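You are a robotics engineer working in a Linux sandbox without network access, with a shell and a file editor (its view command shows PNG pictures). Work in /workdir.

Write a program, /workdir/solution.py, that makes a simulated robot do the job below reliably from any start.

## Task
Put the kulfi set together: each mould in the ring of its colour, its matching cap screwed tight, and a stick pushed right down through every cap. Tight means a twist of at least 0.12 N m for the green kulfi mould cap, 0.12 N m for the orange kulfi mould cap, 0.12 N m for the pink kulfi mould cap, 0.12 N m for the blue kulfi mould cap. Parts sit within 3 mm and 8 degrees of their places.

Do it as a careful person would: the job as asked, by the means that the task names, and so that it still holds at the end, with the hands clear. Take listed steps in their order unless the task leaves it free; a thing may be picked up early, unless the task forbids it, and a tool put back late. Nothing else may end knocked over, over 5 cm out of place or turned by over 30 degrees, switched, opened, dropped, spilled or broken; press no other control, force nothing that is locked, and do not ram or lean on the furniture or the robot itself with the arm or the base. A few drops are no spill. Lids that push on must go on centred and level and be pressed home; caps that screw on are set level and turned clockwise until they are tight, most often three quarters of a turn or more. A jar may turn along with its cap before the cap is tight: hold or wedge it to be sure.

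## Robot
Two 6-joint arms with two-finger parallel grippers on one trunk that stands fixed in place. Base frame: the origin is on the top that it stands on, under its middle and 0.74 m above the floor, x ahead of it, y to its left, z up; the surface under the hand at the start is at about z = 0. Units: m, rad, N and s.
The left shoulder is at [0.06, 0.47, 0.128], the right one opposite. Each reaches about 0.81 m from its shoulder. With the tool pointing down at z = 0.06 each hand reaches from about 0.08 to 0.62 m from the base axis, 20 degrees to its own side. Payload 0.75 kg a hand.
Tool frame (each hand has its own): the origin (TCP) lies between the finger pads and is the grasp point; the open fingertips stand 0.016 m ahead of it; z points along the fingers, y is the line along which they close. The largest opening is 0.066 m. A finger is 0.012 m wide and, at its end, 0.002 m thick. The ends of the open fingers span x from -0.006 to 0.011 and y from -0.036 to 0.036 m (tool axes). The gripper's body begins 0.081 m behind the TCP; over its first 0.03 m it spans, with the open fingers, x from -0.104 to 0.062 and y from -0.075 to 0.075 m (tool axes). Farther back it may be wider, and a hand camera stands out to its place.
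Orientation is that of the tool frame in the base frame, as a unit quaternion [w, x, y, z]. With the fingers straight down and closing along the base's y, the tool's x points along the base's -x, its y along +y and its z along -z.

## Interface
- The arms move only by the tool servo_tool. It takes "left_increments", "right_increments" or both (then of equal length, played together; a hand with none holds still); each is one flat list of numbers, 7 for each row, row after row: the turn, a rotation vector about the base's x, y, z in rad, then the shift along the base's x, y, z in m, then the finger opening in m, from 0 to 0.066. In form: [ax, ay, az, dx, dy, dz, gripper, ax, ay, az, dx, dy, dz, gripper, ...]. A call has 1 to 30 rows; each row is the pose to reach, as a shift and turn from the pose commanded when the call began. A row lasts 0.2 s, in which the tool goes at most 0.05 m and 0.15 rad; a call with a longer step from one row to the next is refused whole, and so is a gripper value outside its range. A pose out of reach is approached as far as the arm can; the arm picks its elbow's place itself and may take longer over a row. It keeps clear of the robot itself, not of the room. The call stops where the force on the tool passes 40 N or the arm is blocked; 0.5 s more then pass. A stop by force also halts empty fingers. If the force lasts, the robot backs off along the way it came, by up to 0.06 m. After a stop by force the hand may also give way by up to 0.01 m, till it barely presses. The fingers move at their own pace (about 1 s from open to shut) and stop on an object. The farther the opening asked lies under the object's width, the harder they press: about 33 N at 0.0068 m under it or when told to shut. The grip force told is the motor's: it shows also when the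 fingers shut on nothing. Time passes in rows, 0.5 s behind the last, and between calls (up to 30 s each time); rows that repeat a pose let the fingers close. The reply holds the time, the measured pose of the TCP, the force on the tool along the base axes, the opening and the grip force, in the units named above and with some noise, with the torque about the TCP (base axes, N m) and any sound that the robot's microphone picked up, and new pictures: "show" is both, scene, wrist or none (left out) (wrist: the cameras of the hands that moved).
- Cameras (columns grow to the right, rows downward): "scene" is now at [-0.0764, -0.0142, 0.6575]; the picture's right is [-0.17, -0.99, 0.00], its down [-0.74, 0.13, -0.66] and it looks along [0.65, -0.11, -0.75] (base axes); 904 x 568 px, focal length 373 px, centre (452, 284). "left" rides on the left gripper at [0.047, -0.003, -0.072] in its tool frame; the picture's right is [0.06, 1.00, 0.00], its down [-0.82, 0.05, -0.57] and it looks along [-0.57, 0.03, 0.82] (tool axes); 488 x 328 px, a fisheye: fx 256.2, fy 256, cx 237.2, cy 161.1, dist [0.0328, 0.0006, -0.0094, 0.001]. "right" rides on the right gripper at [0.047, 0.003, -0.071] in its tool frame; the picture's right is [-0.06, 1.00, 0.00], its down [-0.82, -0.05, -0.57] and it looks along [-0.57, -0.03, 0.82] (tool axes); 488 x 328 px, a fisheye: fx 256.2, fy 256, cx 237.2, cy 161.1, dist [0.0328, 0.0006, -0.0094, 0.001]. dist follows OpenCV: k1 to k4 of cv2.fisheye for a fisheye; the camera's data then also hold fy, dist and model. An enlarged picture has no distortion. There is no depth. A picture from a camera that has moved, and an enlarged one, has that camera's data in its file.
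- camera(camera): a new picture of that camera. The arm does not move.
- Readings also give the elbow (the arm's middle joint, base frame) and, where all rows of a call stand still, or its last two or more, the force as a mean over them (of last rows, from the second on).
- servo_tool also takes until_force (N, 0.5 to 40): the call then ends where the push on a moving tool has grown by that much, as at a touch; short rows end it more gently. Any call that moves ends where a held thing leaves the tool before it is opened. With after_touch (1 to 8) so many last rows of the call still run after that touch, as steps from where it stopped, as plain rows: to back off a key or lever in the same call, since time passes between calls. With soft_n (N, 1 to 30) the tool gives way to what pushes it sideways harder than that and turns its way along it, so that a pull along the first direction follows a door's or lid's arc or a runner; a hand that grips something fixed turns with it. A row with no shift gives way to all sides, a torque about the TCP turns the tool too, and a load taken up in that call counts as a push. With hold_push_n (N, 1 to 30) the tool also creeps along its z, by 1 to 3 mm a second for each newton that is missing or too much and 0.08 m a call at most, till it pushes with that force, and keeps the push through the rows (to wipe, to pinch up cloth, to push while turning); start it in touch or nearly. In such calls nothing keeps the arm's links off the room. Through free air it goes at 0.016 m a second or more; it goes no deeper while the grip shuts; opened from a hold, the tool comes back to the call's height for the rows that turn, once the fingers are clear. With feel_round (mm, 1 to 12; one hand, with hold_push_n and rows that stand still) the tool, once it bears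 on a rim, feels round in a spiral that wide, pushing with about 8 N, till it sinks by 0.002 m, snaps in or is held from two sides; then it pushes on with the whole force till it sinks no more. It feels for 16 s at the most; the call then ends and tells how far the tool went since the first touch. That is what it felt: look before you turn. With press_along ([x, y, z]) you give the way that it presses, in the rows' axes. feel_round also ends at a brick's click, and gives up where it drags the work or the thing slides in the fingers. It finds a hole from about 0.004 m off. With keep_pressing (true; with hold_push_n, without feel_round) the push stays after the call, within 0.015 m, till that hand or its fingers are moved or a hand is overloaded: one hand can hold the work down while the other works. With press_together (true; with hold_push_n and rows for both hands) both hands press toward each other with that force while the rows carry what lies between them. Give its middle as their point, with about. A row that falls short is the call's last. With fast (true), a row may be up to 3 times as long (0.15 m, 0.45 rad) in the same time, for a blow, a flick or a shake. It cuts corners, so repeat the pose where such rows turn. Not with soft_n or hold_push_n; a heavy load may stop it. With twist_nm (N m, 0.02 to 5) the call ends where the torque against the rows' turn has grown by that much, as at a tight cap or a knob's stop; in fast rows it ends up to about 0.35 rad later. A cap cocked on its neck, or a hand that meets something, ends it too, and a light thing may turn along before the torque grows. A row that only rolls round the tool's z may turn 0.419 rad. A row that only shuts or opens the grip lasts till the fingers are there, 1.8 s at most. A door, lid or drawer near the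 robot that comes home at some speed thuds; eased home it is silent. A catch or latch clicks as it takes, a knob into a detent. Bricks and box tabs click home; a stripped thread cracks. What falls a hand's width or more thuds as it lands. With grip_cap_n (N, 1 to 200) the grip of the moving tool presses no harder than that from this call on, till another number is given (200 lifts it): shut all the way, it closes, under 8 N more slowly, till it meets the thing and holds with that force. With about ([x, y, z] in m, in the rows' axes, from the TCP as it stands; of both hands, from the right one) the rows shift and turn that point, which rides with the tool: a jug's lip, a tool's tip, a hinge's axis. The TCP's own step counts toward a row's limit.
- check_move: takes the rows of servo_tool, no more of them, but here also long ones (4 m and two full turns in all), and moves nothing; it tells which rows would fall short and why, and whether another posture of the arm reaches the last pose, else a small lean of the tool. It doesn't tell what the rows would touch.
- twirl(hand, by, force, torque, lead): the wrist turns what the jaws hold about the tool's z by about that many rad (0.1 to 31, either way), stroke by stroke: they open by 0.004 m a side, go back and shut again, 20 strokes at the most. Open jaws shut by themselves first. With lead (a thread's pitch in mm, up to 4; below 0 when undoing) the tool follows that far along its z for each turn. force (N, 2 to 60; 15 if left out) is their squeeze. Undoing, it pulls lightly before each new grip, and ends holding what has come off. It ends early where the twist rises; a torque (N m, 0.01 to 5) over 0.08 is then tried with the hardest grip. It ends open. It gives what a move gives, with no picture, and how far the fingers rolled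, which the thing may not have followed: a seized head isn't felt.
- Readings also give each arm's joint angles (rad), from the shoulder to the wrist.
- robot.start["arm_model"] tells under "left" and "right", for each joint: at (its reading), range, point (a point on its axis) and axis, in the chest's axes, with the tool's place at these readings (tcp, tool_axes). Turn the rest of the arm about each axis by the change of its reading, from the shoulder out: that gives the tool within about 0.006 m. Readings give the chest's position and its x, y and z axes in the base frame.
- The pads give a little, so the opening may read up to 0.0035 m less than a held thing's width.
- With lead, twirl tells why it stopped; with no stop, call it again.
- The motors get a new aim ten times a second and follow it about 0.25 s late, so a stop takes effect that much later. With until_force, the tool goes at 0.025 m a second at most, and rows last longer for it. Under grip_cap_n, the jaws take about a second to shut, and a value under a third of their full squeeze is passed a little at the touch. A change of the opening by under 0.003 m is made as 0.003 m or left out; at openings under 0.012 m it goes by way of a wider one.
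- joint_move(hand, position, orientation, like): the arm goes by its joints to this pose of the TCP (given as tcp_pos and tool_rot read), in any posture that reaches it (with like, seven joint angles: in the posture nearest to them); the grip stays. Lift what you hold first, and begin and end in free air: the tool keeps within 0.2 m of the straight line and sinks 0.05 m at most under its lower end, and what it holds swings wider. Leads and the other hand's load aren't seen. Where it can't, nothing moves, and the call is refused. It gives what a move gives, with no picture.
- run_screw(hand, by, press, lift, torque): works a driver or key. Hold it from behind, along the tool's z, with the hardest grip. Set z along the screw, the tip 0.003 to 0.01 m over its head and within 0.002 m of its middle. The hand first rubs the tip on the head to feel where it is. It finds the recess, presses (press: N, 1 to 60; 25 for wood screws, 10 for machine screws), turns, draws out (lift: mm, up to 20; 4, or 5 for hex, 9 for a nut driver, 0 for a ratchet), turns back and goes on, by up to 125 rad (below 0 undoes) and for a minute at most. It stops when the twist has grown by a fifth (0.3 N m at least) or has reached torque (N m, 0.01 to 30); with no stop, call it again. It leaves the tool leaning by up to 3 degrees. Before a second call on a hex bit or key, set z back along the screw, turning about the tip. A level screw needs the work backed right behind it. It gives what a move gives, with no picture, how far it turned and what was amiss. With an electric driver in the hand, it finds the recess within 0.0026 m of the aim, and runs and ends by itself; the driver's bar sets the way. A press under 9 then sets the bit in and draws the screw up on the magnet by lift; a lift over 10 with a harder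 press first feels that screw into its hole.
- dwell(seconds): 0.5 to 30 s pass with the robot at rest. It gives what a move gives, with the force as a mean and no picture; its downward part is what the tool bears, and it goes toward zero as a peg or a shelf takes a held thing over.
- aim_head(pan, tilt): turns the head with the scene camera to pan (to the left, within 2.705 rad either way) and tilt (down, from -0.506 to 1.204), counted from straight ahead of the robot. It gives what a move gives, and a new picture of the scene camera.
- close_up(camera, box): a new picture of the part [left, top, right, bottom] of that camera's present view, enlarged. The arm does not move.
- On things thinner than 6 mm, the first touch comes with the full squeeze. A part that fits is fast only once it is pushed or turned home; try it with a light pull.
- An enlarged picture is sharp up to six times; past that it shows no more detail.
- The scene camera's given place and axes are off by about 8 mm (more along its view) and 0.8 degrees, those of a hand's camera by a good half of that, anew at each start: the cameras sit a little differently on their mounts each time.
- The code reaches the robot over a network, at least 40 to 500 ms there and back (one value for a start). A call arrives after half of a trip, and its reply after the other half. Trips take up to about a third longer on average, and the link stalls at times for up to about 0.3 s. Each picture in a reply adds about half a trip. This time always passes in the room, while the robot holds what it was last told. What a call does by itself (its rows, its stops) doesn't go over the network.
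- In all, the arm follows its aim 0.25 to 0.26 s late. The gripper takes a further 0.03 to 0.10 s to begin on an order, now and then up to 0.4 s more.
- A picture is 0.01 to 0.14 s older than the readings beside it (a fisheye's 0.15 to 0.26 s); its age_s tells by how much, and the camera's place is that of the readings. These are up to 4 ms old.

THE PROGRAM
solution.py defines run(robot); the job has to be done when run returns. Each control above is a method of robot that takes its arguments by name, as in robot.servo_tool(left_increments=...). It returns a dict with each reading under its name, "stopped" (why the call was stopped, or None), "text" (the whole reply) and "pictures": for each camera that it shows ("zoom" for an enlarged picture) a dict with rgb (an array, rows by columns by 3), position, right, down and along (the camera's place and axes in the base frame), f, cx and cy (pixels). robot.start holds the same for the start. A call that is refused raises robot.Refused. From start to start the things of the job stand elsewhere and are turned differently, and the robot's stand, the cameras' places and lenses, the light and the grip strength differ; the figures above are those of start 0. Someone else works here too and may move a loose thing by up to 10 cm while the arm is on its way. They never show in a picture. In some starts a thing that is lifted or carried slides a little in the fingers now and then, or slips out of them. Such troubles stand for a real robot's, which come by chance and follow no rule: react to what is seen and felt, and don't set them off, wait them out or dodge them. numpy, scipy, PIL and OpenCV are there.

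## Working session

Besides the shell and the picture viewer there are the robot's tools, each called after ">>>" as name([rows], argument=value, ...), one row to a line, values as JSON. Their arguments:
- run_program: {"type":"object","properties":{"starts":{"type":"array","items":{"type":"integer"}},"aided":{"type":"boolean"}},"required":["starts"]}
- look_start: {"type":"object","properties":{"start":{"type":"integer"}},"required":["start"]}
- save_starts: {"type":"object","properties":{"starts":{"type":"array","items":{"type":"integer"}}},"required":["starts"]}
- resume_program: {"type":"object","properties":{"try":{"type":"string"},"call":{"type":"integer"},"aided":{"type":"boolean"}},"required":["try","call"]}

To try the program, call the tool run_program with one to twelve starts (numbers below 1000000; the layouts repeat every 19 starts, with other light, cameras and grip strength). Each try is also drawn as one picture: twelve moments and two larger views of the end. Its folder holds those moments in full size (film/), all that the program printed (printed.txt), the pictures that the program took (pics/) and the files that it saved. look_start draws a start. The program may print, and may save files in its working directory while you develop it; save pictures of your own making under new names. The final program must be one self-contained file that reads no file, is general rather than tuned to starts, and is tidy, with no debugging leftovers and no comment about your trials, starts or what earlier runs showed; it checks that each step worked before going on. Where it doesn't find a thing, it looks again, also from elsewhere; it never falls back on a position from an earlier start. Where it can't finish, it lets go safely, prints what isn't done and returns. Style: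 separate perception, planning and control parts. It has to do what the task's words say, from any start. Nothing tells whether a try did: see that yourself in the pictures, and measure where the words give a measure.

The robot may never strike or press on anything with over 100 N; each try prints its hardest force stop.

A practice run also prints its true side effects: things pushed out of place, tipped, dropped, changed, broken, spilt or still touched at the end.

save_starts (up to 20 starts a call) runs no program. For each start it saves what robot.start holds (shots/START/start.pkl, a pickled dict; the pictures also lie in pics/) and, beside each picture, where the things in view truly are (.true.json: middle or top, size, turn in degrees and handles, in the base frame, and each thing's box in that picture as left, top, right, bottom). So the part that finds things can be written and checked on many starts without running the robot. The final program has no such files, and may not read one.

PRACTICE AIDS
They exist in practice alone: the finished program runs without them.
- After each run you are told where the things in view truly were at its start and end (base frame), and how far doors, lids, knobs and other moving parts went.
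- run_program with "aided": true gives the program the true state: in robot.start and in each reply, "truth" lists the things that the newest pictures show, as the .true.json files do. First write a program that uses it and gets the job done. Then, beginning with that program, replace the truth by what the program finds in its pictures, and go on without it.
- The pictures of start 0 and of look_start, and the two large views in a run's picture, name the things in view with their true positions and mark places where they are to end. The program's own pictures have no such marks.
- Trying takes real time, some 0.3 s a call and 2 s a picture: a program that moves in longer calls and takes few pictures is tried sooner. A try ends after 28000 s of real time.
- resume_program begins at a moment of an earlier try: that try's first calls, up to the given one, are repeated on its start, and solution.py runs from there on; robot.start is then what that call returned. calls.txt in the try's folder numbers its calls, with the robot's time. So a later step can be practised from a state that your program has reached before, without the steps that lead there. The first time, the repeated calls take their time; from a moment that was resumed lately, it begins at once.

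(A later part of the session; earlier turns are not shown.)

```bash
cd /workdir; cat src/35_calibrate.py src/40_kinematics.py src/50_plans.py
```

```text
class Sighting:
    """The stand as one camera saw it; `joints` are the readings of that camera's arm."""

    def __init__(self, camera, view, fit, joints=None):
        self.camera, self.joints, self.stand = camera, joints, view.pose.inverse() @ fit.pose
        covariance = np.linalg.inv(fit.information + np.eye(6) * 100) + np.diag(np.repeat([0.0003, 0.002], 3) ** 2)
        self.weight = np.linalg.inv(np.linalg.cholesky(covariance))


def calibrate(sightings, stand, scene_camera, hands):
    """Joint offsets and camera mounts that make all sightings agree on one level stand.

    `hands` gives for each arm its kinematics, its camera's stated mount and the rays (in the
    camera's axes) to its fingertips. Returns the stand, the correction of the scene camera
    and, for each arm, its joint offsets and its camera's mount.
    """
    def unpack(x):
        arms = {name: (x[9 + 12 * i:15 + 12 * i], mount.nudged(x[15 + 12 * i:21 + 12 * i]))
                for i, (name, (_, mount, _)) in enumerate(hands.items())}
        return stand.nudged(np.r_[x[:2], 0, 0, 0, x[2]]), Pose().nudged(x[3:9]), arms

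    def residuals(x):
        level_stand, scene_mount, arms = unpack(x)
        out = [x / usual]
        for seen in sightings:
            if seen.camera == "scene":
                eye = scene_camera @ scene_mount
            else:
                offsets, mount = arms[seen.camera]
                eye = hands[seen.camera][0].pose(seen.joints + offsets) @ mount
            out.append(seen.weight @ level_stand.step_to(eye @ seen.stand))
        for name, (_, _, rays) in hands.items():
            out.append(np.cross(arms[name][1].inverse() @ FINGER_CORNERS, rays).ravel() / 0.0003)
        return np.concatenate(out)

    joint_usual = [0.02, 0.008, 0.008, 0.05, 0.025, 0.04]
    usual = np.r_[0.1, 0.1, 0.3, [0.008] * 3, [0.01] * 3, np.tile(joint_usual + [0.005] * 3 + [0.005] * 3, len(hands))]
    rough = least_squares(residuals, 0 * usual, x_scale=usual)
    return unpack(least_squares(residuals, rough.x, x_scale=usual, loss="cauchy", f_scale=3).x)


# ======================================================================================
# Planning: the arms and the room
# ======================================================================================

OPEN = 0.066
SHOULDER = np.eye(6)[1]
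FINGERTIP = 0.016
FINGER_CORNERS = np.array([[0.0075, -0.0336, FINGERTIP], [0.0075, 0.0336, FINGERTIP]])


class Kinematics:
    """One arm's waist, shoulder, elbow, forearm roll, wrist pitch and wrist roll."""

    UPPER_ARM, CROOK, FOREARM, HAND = math.hypot(0.0595, 0.3), math.atan2(0.0595, 0.3), 0.3, 0.2
    LOW = np.array([-2.9, -1.7, 0.48, -2.8, 0.2, -2.86])
    HIGH = np.array([2.9, 1.17, 2.95, 2.8, 2.08, 2.86])

    def __init__(self, side):
        self.side, self.shoulder = side, np.array([0.06, 0.47 * side, 0.128])

    def links(self, q):
        """The elbow, the wrist and the pose of the tool."""
        elbow = self.shoulder + yawed(q[0], q[1] + self.CROOK)[:, 2] * self.UPPER_ARM
        forearm = yawed(q[0], q[1] + q[2])
        wrist = elbow + forearm[:, 2] * self.FOREARM
        R = forearm @ yawed(*q[3:])
        return elbow, wrist, Pose(wrist + R[:, 2] * self.HAND, R)

    def pose(self, q):
        return self.links(q)[2]

    def joints(self, pose):
        wrist = pose.p - pose.axis * self.HAND - self.shoulder
        a, b = self.UPPER_ARM, self.FOREARM
        bend = math.acos(np.clip((wrist @ wrist - a * a - b * b) / (2 * a * b), -1, 1))
        waist = math.atan2(wrist[1], wrist[0])
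        upper = angle(wrist, UP) - math.atan2(b * math.sin(bend), a + b * math.cos(bend))
        M = yawed(waist, upper + bend).T @ pose.R
        return np.array([waist, upper - self.CROOK, bend + self.CROOK, math.atan2(M[1, 2], M[0, 2]),
                         angle(M[:, 2], UP), math.atan2(M[2, 1], -M[2, 0])])

    def solve(self, pose):
        """The joints for a pose, or None if it isn't comfortably within reach."""
        q = self.joints(pose)
        return q if np.all((q >= self.LOW) & (q <= self.HIGH)) else None

    def distance(self, point):
        return length((point - self.shoulder) * LEVEL)

    def outward(self, point):
        return unit((point - self.shoulder) * LEVEL)

    def facing(self, point, lean=0.0, roll=0.0):
        """The tool at a point, pointing down and leaning away from the shoulder."""
        heading = self.outward(point)
        return Pose(point, yawed(math.atan2(heading[1], heading[0]), math.pi - lean, roll))

    def leaned(self, pose, pivot):
        """The pose, leaned outward about a point no more than it takes to reach it."""
        sideways = np.cross(self.outward(pivot), UP)
        for lean in np.radians(np.arange(0, 40, 0.5)):
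            R = turn(sideways * lean)
            tilted = Pose(pivot + R @ (pose.p - pivot), R @ pose.R)
            q = self.joints(tilted)
            if q[2] >= self.LOW[2] and q[4] <= self.HIGH[4]:
                return tilted
        raise Setback("a place is out of reach")

    def jacobian(self, q, point):
        """How a point that rides with the tool moves with each joint."""
        return np.stack([(self.pose(q + 1e-5 * d) @ point - self.pose(q) @ point) / 1e-5 for d in np.eye(6)], 1)

    def rest(self):
        return self.joints(self.facing(np.array([0.29, 0.43 * self.side, 0.3]), 0.2))


# Bodies are rows of balls: x, y, z and radius.
HAND_BODY = np.array([(x, y, -0.094, 0.02) for x in (-0.016, 0.016) for y in (-0.058, -0.03, 0, 0.03, 0.058)]
                     + [(0.047, 0, -0.082, 0.019), (-0.06, 0, -0.115, 0.025), (-0.092, 0, -0.112, 0.03),
                        (-0.095, 0, -0.135, 0.03), (0, 0, -0.135, 0.042), (0, 0, -0.19, 0.04)])


def finger_balls(opening):
    return np.array([(0.0025 + sx * (0.004 + 0.13 * s), sy * (opening / 2 + 0.002 + 0.25 * s),
                      FINGERTIP - 0.003 - s, 0.003 + 0.25 * s)
                     for s in (0, 0.008, 0.018, 0.03, 0.045, 0.062) for sx in (-1, 1) for sy in (-1, 1)])


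def solid_balls(solid):
    return np.array([(0, 0, h0 + (h1 - h0) * f, r0 + (r1 - r0) * f) for r0, h0, r1, h1 in solid
                     for f in np.linspace(0, 1, 2 + int((h1 - h0) / 0.015))])


def placed(pose, balls):
    return np.c_[pose @ balls[:, :3], balls[:, 3]]


def hand_balls(opening, load=None):
    """The hand in tool axes; `load` is a Thing whose pose is given in those axes."""
    carried = [placed(load.pose, solid_balls(load.solid))] if load else []
    return np.concatenate([HAND_BODY, finger_balls(opening)] + carried)


def lowest(balls):
    return (balls[:, 2] - balls[:, 3]).min()


def arm_balls(kinematics, q, hand):
    elbow, wrist, tool = kinematics.links(q)
    return np.concatenate([placed(tool, hand), np.c_[np.linspace(wrist, elbow, 6)[1:], np.full(5, 0.04)]])


def separation(a, b):
    return (np.linalg.norm(a[:, None, :3] - b[None, :, :3], axis=-1) - a[:, None, 3] - b[None, :, 3]).min()


class Obstacles:
    """Boxes with rounded upright edges, each as (pose, half sizes, rounding)."""

    def __init__(self, shapes):
        self.p = np.array([pose.p for pose, _, _ in shapes])
        self.R = np.array([pose.R for pose, _, _ in shapes])
        self.half = np.array([half for _, half, _ in shapes])[:, None]
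        self.rounding = np.array([rounding for _, _, rounding in shapes])[:, None]

    def clearance(self, balls):
        out = np.abs((balls[None, :, :3] - self.p[:, None]) @ self.R) - self.half
        aside = np.linalg.norm(np.maximum(out[..., :2], 0), axis=-1) - self.rounding
        apart = np.hypot(np.maximum(aside, 0), np.maximum(out[..., 2], 0))
        return (apart + np.minimum(np.maximum(aside, out[..., 2]), 0) - balls[:, 3]).min()


def pillar(pose, radius, bottom, top):
    return pose @ Pose(UP * (bottom + top) / 2), (0, 0, (top - bottom) / 2), radius


class World:
    """What is known of the table: the stand, the leaflet, the stick block and the parts."""

    def __init__(self):
        self.stand = self.leaflet = self.block = None
        self.loose = []
        self.fitted = {}

    def ring(self, colour):
        return self.stand @ ring_offset(colour)

    def home(self, kind, colour):
        """The pose of a part in the finished set."""
        return Pose(self.ring(colour) + UP * (HOME_HEIGHT[kind] - STAND_TOP))

    def move_stand(self, pose):
        """Note where the stand is now; what is fitted in it has gone along."""
        for thing in self.fitted.values():
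            thing.pose = pose @ self.stand.inverse() @ thing.pose
        self.stand = pose

    def without(self, thing):
        rest = copy.copy(self)
        rest.loose = [other for other in self.loose if other is not thing]
        return rest

    def obstacles(self, without=(), stand=True, table=False, balls=()):
        shapes = [pillar(Pose(), 0.055, 0, 0.06), pillar(Pose(-X * 0.01), 0.035, 0, 0.7),
                  (Pose([0.3, 0.75, 0.5]), (1, 0.1, 1), 0)]
        shapes += [pillar(Pose(ball[:3]), ball[3], -ball[3], ball[3]) for ball in balls]
        for side in (-1, 1):
            base = Pose([0.06, 0.47 * side, 0])
            shapes += [pillar(base, 0.11, 0, 0.015), pillar(base, 0.075, 0, 0.17)]
        if table:
            shapes.append((Pose(-UP), (2, 2, 1), 0))
        if stand and self.stand:
            shapes += [(self.stand + -UP * STAND_TOP / 2, (0.167, 0.042, STAND_TOP / 2), 0),
                       (self.stand + -UP * (STAND_TOP - 0.003), (0.176, 0.056, 0.003), 0)]
        if self.leaflet:
            slope = np.array([LEAFLET_FOOT, 0, LEAFLET_HEIGHT])
            for way in (0, math.pi):
                face = self.leaflet @ Pose(R=yawed(way)) @ along(slope / 2 - X * LEAFLET_FOOT, slope)
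                shapes.append((face, (0.015, LEAFLET_WIDTH / 2 + 0.005, length(slope) / 2), 0))
        if self.block:
            shapes.append((self.block + UP * 0.018, (0.077, 0.027, 0.018), 0))
        for thing in [*self.loose, *self.fitted.values()]:
            if thing not in without:
                shapes += [pillar(thing.pose, max(r0, r1), h0, h1) for r0, h0, r1, h1 in thing.solid]
        return Obstacles(shapes)


def plan_route(kinematics, obstacles, start, goal, hand):
    """Joint waypoints from start to goal that rise over whatever is in the way."""
    ends = [(kinematics.pose(q).p, obstacles.clearance(arm_balls(kinematics, q, hand))) for q in (start, goal)]

    def slack(q):
        here = kinematics.pose(q).p
        needed = min([0.04] + [clear - 0.004 + 0.25 * length(here - end) for end, clear in ends])
        return obstacles.clearance(arm_balls(kinematics, q, hand)) - needed

    def raised(q, height):
        tool = kinematics.pose(q)
        rise = max(height - lowest(placed(tool, hand)), 0)
        return q - SHOULDER * min(rise / kinematics.distance(tool.p), 0.7)

    best = (-np.inf, None)
    for height in (0, 0.16, 0.2, 0.25, 0.31, 0.37):
        corners = [start, raised(start, height), raised(goal, height), goal]
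        worst = min(slack(q) for a, b in zip(corners, corners[1:])
                    for q in np.linspace(a, b, 2 + int(np.abs(b - a) @ [20, 20, 12, 8, 8, 5])))
        best = max(best, (worst, corners[1:]), key=lambda entry: entry[0])
        if worst >= 0:
            break
    return best[1]



# ======================================================================================
# Planning: where to look, grasp, hand over and put down
# ======================================================================================

# The fingers' opening before the grasp and on the part, how far off the hand first looks at
# it, and how far above its home it has to be to pass into it.
Handling = namedtuple("Handling", "opening width standoff entry")
HANDLING = {"mould": Handling(OPEN, 0.043, 0.095, 0.07), "cap": Handling(OPEN, 0.051, 0.07, 0.02),
            "stick": Handling(0.026, 0.005, 0.055, 0.12)}
LIFT, SCREWING_REACH, ROLL_LIMIT = 0.045, 0.558, 2.8
MEETING = np.array([0.24, 0, 0.32])
Reach = namedtuple("Reach", "cost tool")


def plan_calibration(kinematics, world):
    """Joint poses, varied in lean and roll, from which the hand's camera sees the rings."""
    rings = sorted((world.ring(c) for c in COLOURS), key=kinematics.distance)
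    target, obstacles, poses = (rings[0] + 2 * rings[1]) / 3, world.obstacles(), []
    for roll, least_lean in ((-2.7, 0), (-1.4, 0.7), (0, 0), (1.4, 0.5), (2.7, 0.3)):
        for lean, distance in itertools.product(np.arange(least_lean, 1.2, 0.1), (0.13, 0.16, 0.19, 0.22)):
            q = kinematics.solve(kinematics.facing(target, lean, roll) @ Pose([0.01, 0, -distance]))
            if q is not None and obstacles.clearance(arm_balls(kinematics, q, hand_balls(OPEN))) > 0.04:
                poses.append(q)
                break
    return poses


def plan_look(kinematics, point, roll, sight):
    """The least leaning pose of the tool that has a point at `sight` in its axes."""
    for lean in np.radians(np.arange(0, 70, 2)):
        tool = kinematics.facing(point, lean, roll) @ Pose(-np.array(sight))
        if kinematics.solve(tool) is not None:
            return tool
    raise Setback("a place is too far off to look at")


def grasp_height(kind, from_top):
    otherwise, at_top = {"mould": (0.057, 0.087), "cap": (0.006, 0.0085), "stick": (0.0725, 0.125)}[kind]
    return at_top if from_top else otherwise


def held(thing, lean):
    """The part as it sits in the hand (tool axes); at lean 0 the tool points straight at its top."""
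    from_top = math.cos(lean) > 0.6
    depth = {"mould": 0, "cap": 0.011, "stick": 0.008 if from_top else 0.014}[thing.kind]
    pad = Pose([0.001 if thing.kind == "cap" else 0.0025, 0, depth], yawed(0, math.pi + lean))
    return thing.at(pad @ Pose(-UP * grasp_height(thing.kind, from_top)))


def held_from_top(load):
    return load.pose.axis[2] < -0.6


def backed(tool, distance):
    return tool + -distance * tool.axis


def aligned(tool, load, pose):
    """The tool, turned and shifted as little as it takes to have the held part at a pose."""
    R = swing(tool.R @ load.pose.axis, pose.axis) @ tool.R
    return Pose(pose.p - R @ load.pose.p, R)


def tool_poses(pose, load, count):
    """Poses of the tool, all round the part's axis, that have the held part at this pose."""
    upright = along(pose.p, pose.axis)
    return [upright @ Pose(R=yawed(spin)) @ load.pose.inverse() for spin in np.arange(count) * 2 * math.pi / count]


def strain(q):
    """How awkward a posture is."""
    near_limit = np.maximum(0.15 - np.minimum(q - Kinematics.LOW, Kinematics.HIGH - q), 0)
    return 0.15 * abs(q[5]) + 0.6 * abs(q[3]) + 6 * near_limit.sum()


def plan_reach(kinematics, obstacles, pose, load, rise):
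    """The best Reach for having a held part at a pose, or None.

    The hand also has to be able to back off from there, and to rise by so much.
    """
    handling, best = HANDLING[load.kind], None
    hand = hand_balls(handling.opening)
    for tool in tool_poses(pose, load, 36):
        joints = [kinematics.solve(tool)]
        if joints[0] is None or lowest(placed(tool, hand)) < -0.002 or lowest(placed(tool, HAND_BODY)) < 0.012:
            continue
        joints += [kinematics.solve(backed(tool, handling.standoff)), kinematics.solve(tool + UP * rise)]
        if all(q is not None and abs(q[5] - joints[0][5]) < 1 for q in joints):
            clear = min(obstacles.clearance(arm_balls(kinematics, q, hand)) for q in joints)
            cost = max(strain(q) for q in joints) + 100 * max(0.025 - clear, 0)
            if clear > 0.006 and (best is None or cost < best.cost):
                best = Reach(cost, tool)
    return best


def plan_fitting(kinematics, world, load, colour):
    """The best Reach for putting a held part into the set at a ring, or None."""
    home, slant = world.home(load.kind, colour), angle(load.pose.axis, -UP)
    if load.kind == "cap":
        possible = slant < 0.1 and kinematics.distance(home.p) < SCREWING_REACH + 0.008
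        return Reach(10 * kinematics.distance(home.p), kinematics.facing(home.p)) if possible else None
    if slant > 0.85 or (load.kind == "stick" and load.pose.p[0] > 0.036):
        return None
    there = [thing for (_, ring), thing in world.fitted.items() if ring == colour]
    reach = plan_reach(kinematics, world.obstacles(there), home, load, HANDLING[load.kind].entry + 0.005)
    return reach and Reach(reach.cost + 4 * slant, reach.tool)


def plan_taking(kinematics, world, thing, colour):
    """The cost of the best way for a hand to hold a part so as to fit it, and that hold; or None."""
    options = []
    for lean in np.radians([0, 10, -10, 20, -20, 30, -30]):
        reach = plan_fitting(kinematics, world, held(thing, lean), colour)
        if reach:
            options.append((reach.cost, held(thing, lean)))
    return min(options, key=lambda option: option[0], default=None)


def grasps(kinematics, world, thing):
    """The ways for a hand to take a resting part: (Reach, hold), least leaning first."""
    obstacles = world.obstacles([thing])
    square = math.pi / 2 * round(angle(thing.pose.axis, UP) / (math.pi / 2))
    most = 21 if thing.kind == "stick" and thing.lying else 46
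    for lean in np.radians([a for a in (0, 10, -10, 20, -20, 30, -30, 45, -45) if abs(a) < most]):
        for way in (1, -1) if thing.lying else (1,):
            load = held(thing, way * (square + lean))
            reach = plan_reach(kinematics, obstacles, thing.pose, load, LIFT)
            if reach:
                yield Reach(reach.cost + 3 * abs(lean), reach.tool), load


Pick = namedtuple("Pick", "cost arm tool load")


def plan_pick(arms, world, thing, colour):
    """The best Pick from which a part gets to its ring, at once or by a handover; or None."""
    picks = []
    for arm, other in (arms, arms[::-1]):
        taking = None if thing.pose.axis[2] > 0.6 else plan_taking(other.kinematics, world, thing, colour)
        for reach, load in grasps(arm.kinematics, world, thing):
            if held_from_top(load):
                fitting = plan_fitting(arm.kinematics, world, load, colour)
                picks += [Pick(reach.cost + fitting.cost, arm, reach.tool, load)] if fitting else []
            elif taking:
                picks.append(Pick(reach.cost + taking[0] + 3, arm, reach.tool, load))
    return min(picks, key=lambda pick: pick.cost, default=None)


def free_spots(world, thing):
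    """Clear places on the table between the arms, the roomiest and most central first."""
    obstacles, spots = world.obstacles([thing]), []
    for x, y in itertools.product(np.arange(0.06, 0.45, 0.02), np.arange(-0.26, 0.27, 0.02)):
        room = obstacles.clearance(np.array([[x, y, 0.03, 0.026], [x, y, 0.11, 0.05]]))
        if room > 0.015:
            spots.append((abs(y) + 0.3 * x - 3 * min(room, 0.06), np.array([x, y, 0])))
    return [spot for _, spot in sorted(spots, key=lambda entry: entry[0])]


def plan_relay(arms, arm, world, thing, loads, colour):
    """A hold, and the pose in which to put the part down, so that it gets on to its ring; or None."""
    obstacles, best = world.obstacles([thing]), (np.inf, None)
    for tried, spot in enumerate(free_spots(world, thing)[:50]):
        options = ((plan_reach(arm.kinematics, obstacles, rest + spot, load, LIFT), load, rest + spot) for load in loads
                   for rest in resting_poses(thing.kind)[:4] if abs(rest.axis[2] + load.pose.axis[2]) < 0.45)
        reach, load, rest = next((option for option in options if option[0]), (None,) * 3)
        onward = reach and plan_pick(arms, world.without(thing), thing.at(rest), colour)
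        if onward:
            cost = reach.cost + onward.cost + 2 * (load is not loads[0]) + 0.1 * tried
            best = min(best, (cost, (load, rest)), key=lambda entry: entry[0])
        if best[1] and tried >= 4:
            break
    return best[1]


def plan_drag(arms, world, origin):
    """A ring and a pull on it that bring all rings within reach for screwing; or None.

    The stand stays close to its `origin` and clear of the other things.
    """
    offsets = np.array([ring_offset(colour) for colour in COLOURS])
    outline = np.array([(x, y, -0.04, 0.012) for x in np.linspace(-0.17, 0.17, 18) for y in (-0.05, 0.05)])

    def excess(stand):
        return max(min(arm.kinematics.distance(ring) for arm in arms) for ring in stand @ offsets) - SCREWING_REACH

    around, best = world.obstacles(world.fitted.values(), stand=False), (20 * excess(world.stand), None)
    empty = [colour for colour in COLOURS if ("mould", colour) not in world.fitted]
    for colour, heading in itertools.product(empty, np.radians(np.arange(0, 360, 10))):
        stand, step = world.stand, yawed(heading)[:, 0] * 0.004
        for count in range(1, 20):
            lever = stand.R @ ring_offset(colour)
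            spin = np.cross(lever, step) / (STAND_GYRATION ** 2 + lever @ lever)
            stand = stand.nudged(np.r_[step - np.cross(spin, lever), spin])
            moved = origin.step_to(stand)
            if length(moved[:3]) > 0.04 or abs(moved[5]) > 0.38 or around.clearance(placed(stand, outline)) < 0.002:
                break
            cost = 20 * max(excess(stand) + 0.004, 0) + length(moved[:3]) + 0.1 * abs(moved[5])
            best = min(best, (cost, (colour, step * count)), key=lambda entry: entry[0])
    return best[1]


def plan_handover(giver, taker, world, given, taken):
    """Poses of the two tools at which one hand can take a part from the other, or None."""
    obstacles, handling, best = world.obstacles(table=True), HANDLING[given.kind], (np.inf, None)

    def postures(kinematics, pose, load, opening):
        for tool in tool_poses(pose, load, 24):
            near, far = kinematics.solve(tool), kinematics.solve(backed(tool, handling.standoff))
            if near is not None and far is not None and np.abs(near - far).max() < 0.8 and min(near[4], far[4]) > 0.35:
                balls = arm_balls(kinematics, near, hand_balls(opening))
                if obstacles.clearance(balls) > 0.03:
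                    yield strain(near), tool, balls

    for tilt in np.radians([0, 20, -20, 45, -45]):
        axis = Y * taker.side * math.cos(tilt) + UP * math.sin(tilt)
        pose = along(MEETING - axis * BULK[given.kind], axis)
        for gives, takes in itertools.product(postures(giver, pose, given, handling.opening),
                                              list(postures(taker, pose, taken, handling.opening))):
            apart = separation(gives[2], takes[2])
            cost = gives[0] + takes[0] + 200 * max(0.035 - apart, 0)
            if apart > 0.008 and cost < best[0]:
                best = cost, (gives[1], takes[1])
    return best[1]
```

```bash
cd /workdir; cat src/60_control.py src/70_job.py
```

```text
# ======================================================================================
# Control: the arms and the cameras
# ======================================================================================


class Stopped(Setback):
    """A move ended early; the message is the robot's reason."""


class Arm:
    """One arm, driven in joint space with its calibration and its friction allowed for.

    The motors' aim has to lead the joints by their sag plus their friction in the direction of
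    motion. So the aim is kept track of, and the lead that each way takes is learnt while moving.
    """

    SAG = np.array([0, -0.011, -0.011, 0, -0.002, 0])
    FRICTION = np.array([0.004, 0.011, 0.013, 0.004, 0.0035, 0.006])
    STIFFNESS = np.array([43, 220, 165, 10, 37, 10])

    def __init__(self, rig, name):
        self.rig, self.name = rig, name
        self.kinematics = Kinematics(1 if name == "left" else -1)
        self.signs = np.array([-1, 1, 1, -1, 1, -1]) if name == "left" else np.ones(6)
        self.offsets, self.friction = np.zeros(6), {1: self.FRICTION.copy(), -1: self.FRICTION.copy()}
        start = rig.reply
        model = start["arm_model"][name]
        tool = Pose(np.add(model["tcp"], start["chest position"]), squared_up(model["tool_axes"]))
        self.stated_mount = self.mount = tool.inverse() @ stated_pose(start["pictures"][name])
        self.opening, self.load = OPEN, None
        self.take_readings(start)
        self.aim = self.kinematics.joints(self.reading) + self.SAG

    def take_readings(self, reply):
        self.encoders = np.delete(reply[self.name + "_joint angles"], 2) * self.signs
        self.reading = Pose(reply[self.name + "_tcp_pos"], self.kinematics.pose(self.encoders).R)
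        self.gap = reply[self.name + "_finger_gap"]
        self.force = np.array(reply[self.name + "_force"])
        self.torque = np.array(reply[self.name + "_wrist_torque"])

    @property
    def pose(self):
        """Where the tool truly is."""
        fk = self.kinematics.pose
        return fk(self.encoders + self.offsets) @ fk(self.encoders).inverse() @ self.reading

    @property
    def joints(self):
        return self.kinematics.joints(self.pose)

    @property
    def balls(self):
        return hand_balls(self.gap, self.load)

    @property
    def carried(self):
        """The held part where it is in the room."""
        return self.load.at(self.pose @ self.load.pose)

    def grips(self, thing):
        return self.opening == 0 and abs(self.gap - HANDLING[thing.kind].width) < min(0.006, 0.7 * HANDLING[thing.kind].width)

    def aim_along(self, aims, pace=1.0, **options):
        """Send the motors' aim through these joint readings, at a share of full speed."""
        fk, rows, last = self.kinematics.pose, [], self.aim
        for aim in aims:
            probes = [fk(q) for q in np.linspace(last, aim, 9)]
            steps = np.array([a.step_to(b) for a, b in zip(probes, probes[1:])]).reshape(-1, 2, 3)
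            count = 8 * (np.linalg.norm(steps, axis=2) / (0.042, 0.135)).max() / pace
            rows += list(np.linspace(last, aim, 2 + int(count))[1:])
            last = aim
        for first in range(0, len(rows), 30):
            origin, flat = fk(self.aim), []
            for self.aim in rows[first:first + 30]:
                step = origin.step_to(fk(self.aim))
                flat += [*step[3:], *step[:3], self.opening]
            reply = self.rig.call("servo_tool", **{self.name + "_increments": [float(v) for v in flat]}, **options)
            if reply["stopped"] or "out of reach" in reply["text"]:
                self.aim = self.kinematics.joints(self.reading)
                raise Stopped(reply["stopped"] or f"the {self.name} arm fell short")

    def glide(self, waypoints, pace=1.0, most=1.2):
        """Move through joint waypoints; the lead is at most so many times the friction."""
        start = last = self.joints
        lead, aims = self.aim + self.offsets - last, []
        for q in waypoints:
            way = np.sign(q - last) * (np.abs(q - last) > 0.0008)
            friction = np.where(way > 0, self.friction[1], self.friction[-1])
            kept = np.clip(way * (lead - self.SAG), 0.8 * friction, most * friction)
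            lead, last = np.where(way == 0, lead, self.SAG + way * kept), q
            aims.append(q - self.offsets + lead)
        self.aim_along(aims, pace)
        lag = np.clip(way * (self.aim + self.offsets - self.joints - self.SAG), 0.3 * self.FRICTION, 2.2 * self.FRICTION)
        for sign, friction in self.friction.items():
            friction += 0.5 * (lag - friction) * (way == sign) * (sign * (self.joints - start) > 0.005)

    def fix_aim(self):
        """Name the motors' aim outright, since shifts and stops let it drift (in free air only)."""
        aim = self.kinematics.pose(self.aim)
        x, y, z, w = Rotation.from_matrix(aim.R).as_quat()
        self.rig.call("joint_move", hand=self.name, position=aim.p.tolist(), orientation=[w, x, y, z],
                      like=np.insert(self.aim * self.signs, 2, 0).tolist())

    def travel(self, goal, obstacles):
        """Go to a joint goal over the obstacles, slowing down at the end."""
        *corners, before, _ = [self.joints] + plan_route(self.kinematics, obstacles, self.joints, goal, self.balls)
        if np.allclose(before, goal):
            before = corners.pop()
        reach = max(np.abs(goal - before).max(), 0.12)
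        self.glide(corners[1:] + [before] + [goal + (before - goal) * left / reach for left in (0.1, 0.04, 0.01, 0)])
        self.fix_aim()

    def line(self, goal, step=0.012):
        """Move the tool along a straight line."""
        start = self.pose
        way = start.step_to(goal)
        count = 2 + int(max(length(way[:3]) / step, length(way[3:]) / 0.08))
        shares = np.r_[np.arange(1, count) / count, 1 - 0.3 / count, 1]
        self.glide([self.kinematics.joints(start.nudged(way * share)) for share in shares])

    def settle(self, goal, tolerance=0.0015, tries=4):
        for _ in range(tries):
            error = self.pose.step_to(goal)
            if length(error[:3]) < tolerance and length(error[3:]) < 8 * tolerance:
                break
            self.glide([self.kinematics.joints(goal)], most=2.5)
        return length(self.pose.p - goal.p)

    def trim(self, point, target, tolerance=0.0005, tries=7):
        """Bring a point that rides with the tool over a target, by the wrist alone."""
        for _ in range(tries):
            error = (target - self.pose @ point)[:2]
            if length(error) < tolerance:
                break
            q = self.joints
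            step = np.linalg.solve(self.kinematics.jacobian(q, point)[:2, 3:5], error)
            q[3:5] += np.clip(step, -0.03, 0.03)
            self.glide([q], most=3)
        return length((target - self.pose @ point)[:2])

    def sink(self, distance):
        """Lower the tool by the shoulder alone, which keeps it from straying sideways."""
        self.glide([self.joints + SHOULDER * distance / self.kinematics.distance(self.pose.p)])

    def press(self, force):
        """Press straight down with about this force on what the tool touches."""
        lever = self.kinematics.jacobian(self.joints, np.zeros(3))[2]
        lead = self.SAG + SHOULDER * self.friction[1] * (force > 0) - force * lever / self.STIFFNESS
        self.aim_along([self.joints - self.offsets + lead], 0.3)

    def roll(self, to, pace=1.0, **options):
        self.aim_along([np.r_[self.aim[:5], to - self.offsets[5]]], pace, **options)

    def grip(self, opening, force=None):
        if opening != self.opening or force:
            self.opening = opening
            self.aim_along([self.aim] * 2, **({"grip_cap_n": force} if force else {}))


class Rig:
    """The robot's two arms and three cameras."""

    def __init__(self, robot):
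        self.robot, self.reply = robot, robot.start
        self.arms = {name: Arm(self, name) for name in ("left", "right")}
        self.lenses = dict(robot.start["pictures"])
        self.casts = {name: colour_cast(picture) for name, picture in self.lenses.items()}
        self.scene_mount = Pose()

    def call(self, name, **arguments):
        try:
            reply = getattr(self.robot, name)(**arguments)
        except self.robot.Refused as refusal:
            raise Setback(f"{name} was refused: {refusal}") from None
        if "left_tcp_pos" in reply:
            for arm in self.arms.values():
                arm.take_readings(reply)
        return reply

    def other(self, arm):
        return self.arms["left" if arm.name == "right" else "right"]

    def aim_head(self, pan, tilt):
        self.lenses["scene"] = self.call("aim_head", pan=pan, tilt=tilt)["pictures"]["scene"]

    def camera_pose(self, camera):
        if camera == "scene":
            return stated_pose(self.lenses[camera]) @ self.scene_mount
        return self.arms[camera].pose @ self.arms[camera].mount

    def look(self, camera, points=None):
        """A new view; with points, one that is enlarged to just take them in."""
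        if camera != "scene":
            self.call("dwell", seconds=0.5)
        if points is None:
            picture = self.call("camera", camera=camera)["pictures"][camera]
        else:
            box = View(self.lenses[camera], self.camera_pose(camera)).box_around(points)
            picture = self.call("close_up", camera=camera, box=box)["pictures"]["zoom"]
        if camera != "scene":
            self.arms[camera].reading = stated_pose(picture) @ self.arms[camera].stated_mount.inverse()
        return View(picture, self.camera_pose(camera), self.casts[camera])


# ======================================================================================
# The job
# ======================================================================================


class Job:
    def __init__(self, robot):
        self.rig, self.world = Rig(robot), World()
        self.arms = list(self.rig.arms.values())

    def travel(self, arm, joints):
        other = self.rig.other(arm)
        arm.travel(joints, self.world.obstacles(table=True, balls=arm_balls(other.kinematics, other.joints, other.balls)))

    def move(self, arm, tool):
        self.travel(arm, arm.kinematics.joints(tool))

    def park(self, arm):
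        if np.abs(arm.joints - arm.kinematics.rest()).max() > 0.15:
            self.travel(arm, arm.kinematics.rest())

    def prepare(self):
        for arm in self.arms:
            tucked = arm.kinematics.rest()
            tucked[0] = arm.joints[0]
            arm.glide([tucked])
            self.park(arm)
        self.rig.aim_head(-0.08, 0.97)
        view = self.rig.look("scene")
        self.world.stand = find_stand(view)
        self.survey(view)
        self.world.leaflet = find_leaflet(view, self.world.stand)
        self.calibrate()
        self.survey(self.rig.look("scene"))

    def stand_points(self):
        return self.world.stand @ np.array(list(itertools.product((-0.17, 0.17), (-0.05, 0.05), (-0.03, 0.1))))

    def survey(self, view):
        world = self.world
        world.loose = []
        for colour in COLOURS:
            known = [(RING, Pose(world.ring(colour)))]
            known += [(thing.solid, thing.pose) for thing in world.fitted.values() if thing.colour == colour]
            world.loose += find_loose(view, colour, known).values()
        block = find_block(view)
        if block is not None:
            sticks = find_standing_sticks(view, block)
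            world.loose += sticks
            if len(sticks) == len(COLOURS):
                feet = np.array([stick.pose.p * LEVEL for stick in sticks])
                row = np.linalg.svd(feet - feet.mean(0))[2][0]
                world.block = Pose(feet.mean(0), yawed(math.atan2(row[1], row[0])))

    def calibrate(self):
        rig, world, hands = self.rig, self.world, {}

        def sight(camera, view, joints=None):
            rough = Fit([view], stand_parts(), world.stand, spread(0.015, 0.008, 0.03, 0.1), 0.03)
            fit = Fit([view], stand_parts(), rough.pose, spread(0.02, 0.02, 0.1, 0.1), 0.005)
            return [Sighting(camera, view, fit, joints)] if fit.support > 0.4 else []

        sightings = sight("scene", rig.look("scene", self.stand_points()))
        for arm in self.arms:
            views = []
            for q in plan_calibration(arm.kinematics, world):
                self.travel(arm, q)
                views.append(rig.look(arm.name))
                sightings += sight(arm.name, views[-1], arm.kinematics.joints(arm.reading))
            self.park(arm)
            hands[arm.name] = arm.kinematics, arm.stated_mount, views[0].rays(find_fingertips(views)) @ views[0].pose.R
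        world.stand, rig.scene_mount, found = calibrate(sightings, world.stand, stated_pose(rig.lenses["scene"]), hands)
        for arm in self.arms:
            arm.offsets, arm.mount = found[arm.name]


    # ---- looking ----

    def sight_home(self, view, kind, colour):
        """A part's place in the set, as a hand's camera sees it."""
        shift = confirm_ring(view, self.world.stand, colour)
        if shift is None:
            raise Setback("the stand is not where it was")
        return self.world.home(kind, colour) + shift

    def check_load(self, arm, view=None):
        """Measure how the held part sits in the hand."""
        view, load = view or self.rig.look(arm.name), arm.load
        pivot = (load.pose.inverse() @ (UP * 0.005))[2]
        loose = np.array([0.003, 0.001, 0.004, 0.015, 0.08, 0.015])
        seen = arm.grips(load) and confirm([view], arm.carried, loose, 0.008, pivot, arm.pose.R)
        if not seen:
            raise Setback(f"the {load} is not in the hand as it was")
        load.pose = arm.pose.inverse() @ seen

    # ---- handling ----

    def grasp(self, arm, thing, tool, loose):
        """Close in on a part along the tool's axis, correcting by sight, and grip it."""
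        handling = HANDLING[thing.kind]
        arm.grip(handling.opening)
        self.move(arm, backed(tool, handling.standoff))
        for still_to_go in (0.45 * handling.standoff, 0):
            seen = confirm([self.rig.look(arm.name)], thing, loose, 0.012)
            if not seen:
                raise Setback(f"the {thing} is not where it was")
            tool, thing.pose = seen @ thing.pose.inverse() @ tool, seen
            arm.line(backed(tool, still_to_go))
        arm.settle(tool, 0.002)
        load = thing.at(arm.pose.inverse() @ thing.pose)
        arm.grip(0, 18)
        if not arm.grips(thing):
            raise Setback(f"the fingers missed the {thing}")
        arm.load = load
        load.pose.p[1] -= (load.pose @ (UP * BULK[load.kind]))[1]

    def release(self, arm):
        """Let go and back off; returns the part where it was let go."""
        thing = arm.carried
        arm.grip(HANDLING[thing.kind].opening)
        arm.load = None
        arm.line(backed(arm.pose, HANDLING[thing.kind].standoff))
        return thing

    def pick(self, arm, thing, tool):
        self.park(self.rig.other(arm))
        self.grasp(arm, thing, tool, resting_spread(thing))
        self.world.loose.remove(thing)
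        arm.line(arm.pose + UP * LIFT)
        self.check_load(arm)

    def put_down(self, arm, rest):
        reach = plan_reach(arm.kinematics, self.world.obstacles(), rest, arm.load, LIFT)
        if not reach:
            raise Setback(f"no way to put the {arm.load} down")
        self.move(arm, reach.tool + UP * LIFT)
        self.check_load(arm)
        tool = aligned(reach.tool, arm.load, rest)
        arm.line(tool)
        arm.settle(tool, 0.002)
        thing = self.release(arm).at(rest)
        self.world.loose.append(thing)
        return thing

    def hand_over(self, giver, taken):
        taker = self.rig.other(giver)
        tools = plan_handover(giver.kinematics, taker.kinematics, self.world, giver.load, taken)
        if not tools:
            raise Setback(f"no way to hand the {taken} over")
        self.move(giver, tools[0])
        self.check_load(giver)
        thing = giver.carried
        self.grasp(taker, thing, aligned(tools[1], taken, thing.pose), spread(0.004, 0.004, 0.02, 0.02))
        self.release(giver)
        self.check_load(taker)
        self.park(giver)
        return taker

    def fetch(self, kind, colour):
        """Get a part into a hand that can fit it at the ring of this colour; returns the arm."""
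        world = self.world
        things = [thing for thing in world.loose if thing.kind == kind and thing.colour in (colour, "wood")]
        if not things:
            raise Setback(f"no {kind} for the {colour} ring is in sight")
        picks = [(plan_pick(self.arms, world, thing, colour), thing) for thing in things]
        pick, thing = min(picks, key=lambda entry: entry[0].cost if entry[0] else np.inf)
        if not pick:
            thing = self.relay(thing, colour)
            pick = plan_pick(self.arms, world, thing, colour)
        self.pick(pick.arm, thing, pick.tool)
        if held_from_top(pick.load):
            return pick.arm
        return self.hand_over(pick.arm, plan_taking(self.rig.other(pick.arm).kinematics, world, thing, colour)[1])

    def relay(self, thing, colour):
        """Move a part across the table to where it can get on to its ring."""
        for arm in sorted(self.arms, key=lambda arm: arm.kinematics.distance(thing.middle)):
            ways = sorted(grasps(arm.kinematics, self.world, thing), key=lambda way: way[0].cost)
            plan = ways and plan_relay(self.arms, arm, self.world, thing, [load for _, load in ways], colour)
            if plan:
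                self.pick(arm, thing, next(reach.tool for reach, load in ways if load is plan[0]))
                return self.put_down(arm, plan[1])
        raise Setback(f"no way to get the {thing} to its ring")

    # ---- the steps of the job ----

    def seat_mould(self, colour):
        world, entry = self.world, HANDLING["mould"].entry
        arm = self.fetch("mould", colour)
        reach = plan_fitting(arm.kinematics, world, arm.load, colour)
        if not reach:
            raise Setback(f"no way to seat the {arm.load}")
        self.move(arm, reach.tool + UP * entry)
        view = self.rig.look(arm.name)
        self.check_load(arm, view)
        tool = aligned(reach.tool, arm.load, self.sight_home(view, "mould", colour))
        arm.line(tool + UP * (entry - 0.005))
        arm.line(tool + UP * 0.015)
        arm.settle(tool + UP * 0.012)
        arm.line(tool + UP * 0.001)
        if length(arm.pose.p - tool.p) > 0.007:
            raise Setback(f"the {arm.load} does not go down into its ring")
        world.fitted["mould", colour] = self.release(arm).at(world.home("mould", colour))

    def start_cap(self, arm, colour):
        """Set the held cap on its mould's neck and give it the first turn."""
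        kinematics, mould = arm.kinematics, self.world.home("mould", colour)
        self.move(arm, plan_look(kinematics, mould @ (UP * MOUTH), -ROLL_LIMIT, (0.025, 0, 0.12)))
        view = self.rig.look(arm.name)
        self.check_load(arm, view)
        mould = self.sight_home(view, "mould", colour)
        mouth = find_opening(view, mould @ (UP * MOUTH), MOUTH_HOLE)
        if mouth is None:
            raise Setback(f"the mouth of the {colour} mould is not in its place")

        def above(height):
            tool = kinematics.facing(mouth + UP * height, 0, -ROLL_LIMIT)
            return kinematics.leaned(tool + -(tool.R @ arm.load.pose.p), tool.p)

        arm.line(above(0.009))
        arm.settle(above(0.006))
        arm.trim(arm.load.pose.p, mouth)
        arm.sink(arm.carried.pose.p[2] - mouth[2] + 0.008)
        arm.roll(ROLL_LIMIT)
        arm.press(0)
        cap = arm.carried
        arm.grip(OPEN)
        arm.load = None
        return cap

    def twist_cap(self, arm, cap, force, turn_to, twist=None):
        """Press the fingertips on a cap's top and turn; tells whether the twist was reached."""
        kinematics, top = arm.kinematics, cap.pose @ (UP * CAP_TOP)

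        def hover(roll):
            return kinematics.leaned(kinematics.facing(top + UP * (FINGERTIP + 0.008), 0, roll), top)

        arm.line(hover(arm.joints[5]))
        arm.fix_aim()
        if arm.settle(hover(arm.joints[5]), 0.003) > 0.005:
            raise Setback(f"the hand does not come clear of the {cap}")
        arm.opening = 0.036
        arm.roll(-turn_to)
        arm.trim(UP * FINGERTIP, top, 0.001)
        arm.sink((arm.pose @ (UP * FINGERTIP) - top)[2] + 0.003)
        arm.press(force)
        try:
            arm.roll(turn_to, **({"twist_nm": twist} if twist else {}))
        except Stopped as stop:
            return str(stop)
        arm.press(0)
        return False

    def start_stick(self, arm, colour):
        """Thread the held stick into the hole of a cap."""
        cap = self.world.fitted["cap", colour]
        reach = plan_fitting(arm.kinematics, self.world, arm.load, colour)
        if not reach:
            raise Setback(f"no way to bring the stick to the {cap}")
        self.move(arm, reach.tool + UP * HANDLING["stick"].entry + reach.tool.R[:, 1] * 0.012)
        view = self.rig.look(arm.name, np.r_[cap.pose @ rim_points(CAP), arm.carried.pose @ rim_points(STICK)])
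        self.check_load(arm, view)
        seen = confirm([view], cap, spread(0.005, 0.001, 0.002), 0.006)
        hole = seen and find_opening(view, seen @ (UP * BOSS_TOP), BOSS_HOLE)
        if hole is None:
            raise Setback(f"the {cap} is not where it was")
        tool = aligned(reach.tool, arm.load, Pose(hole))
        arm.line(tool + UP * 0.007)
        arm.settle(tool + UP * 0.005)
        arm.trim(arm.load.pose.p, hole)
        arm.sink(arm.carried.pose.p[2] - hole[2] + 0.012)
        return hole
```

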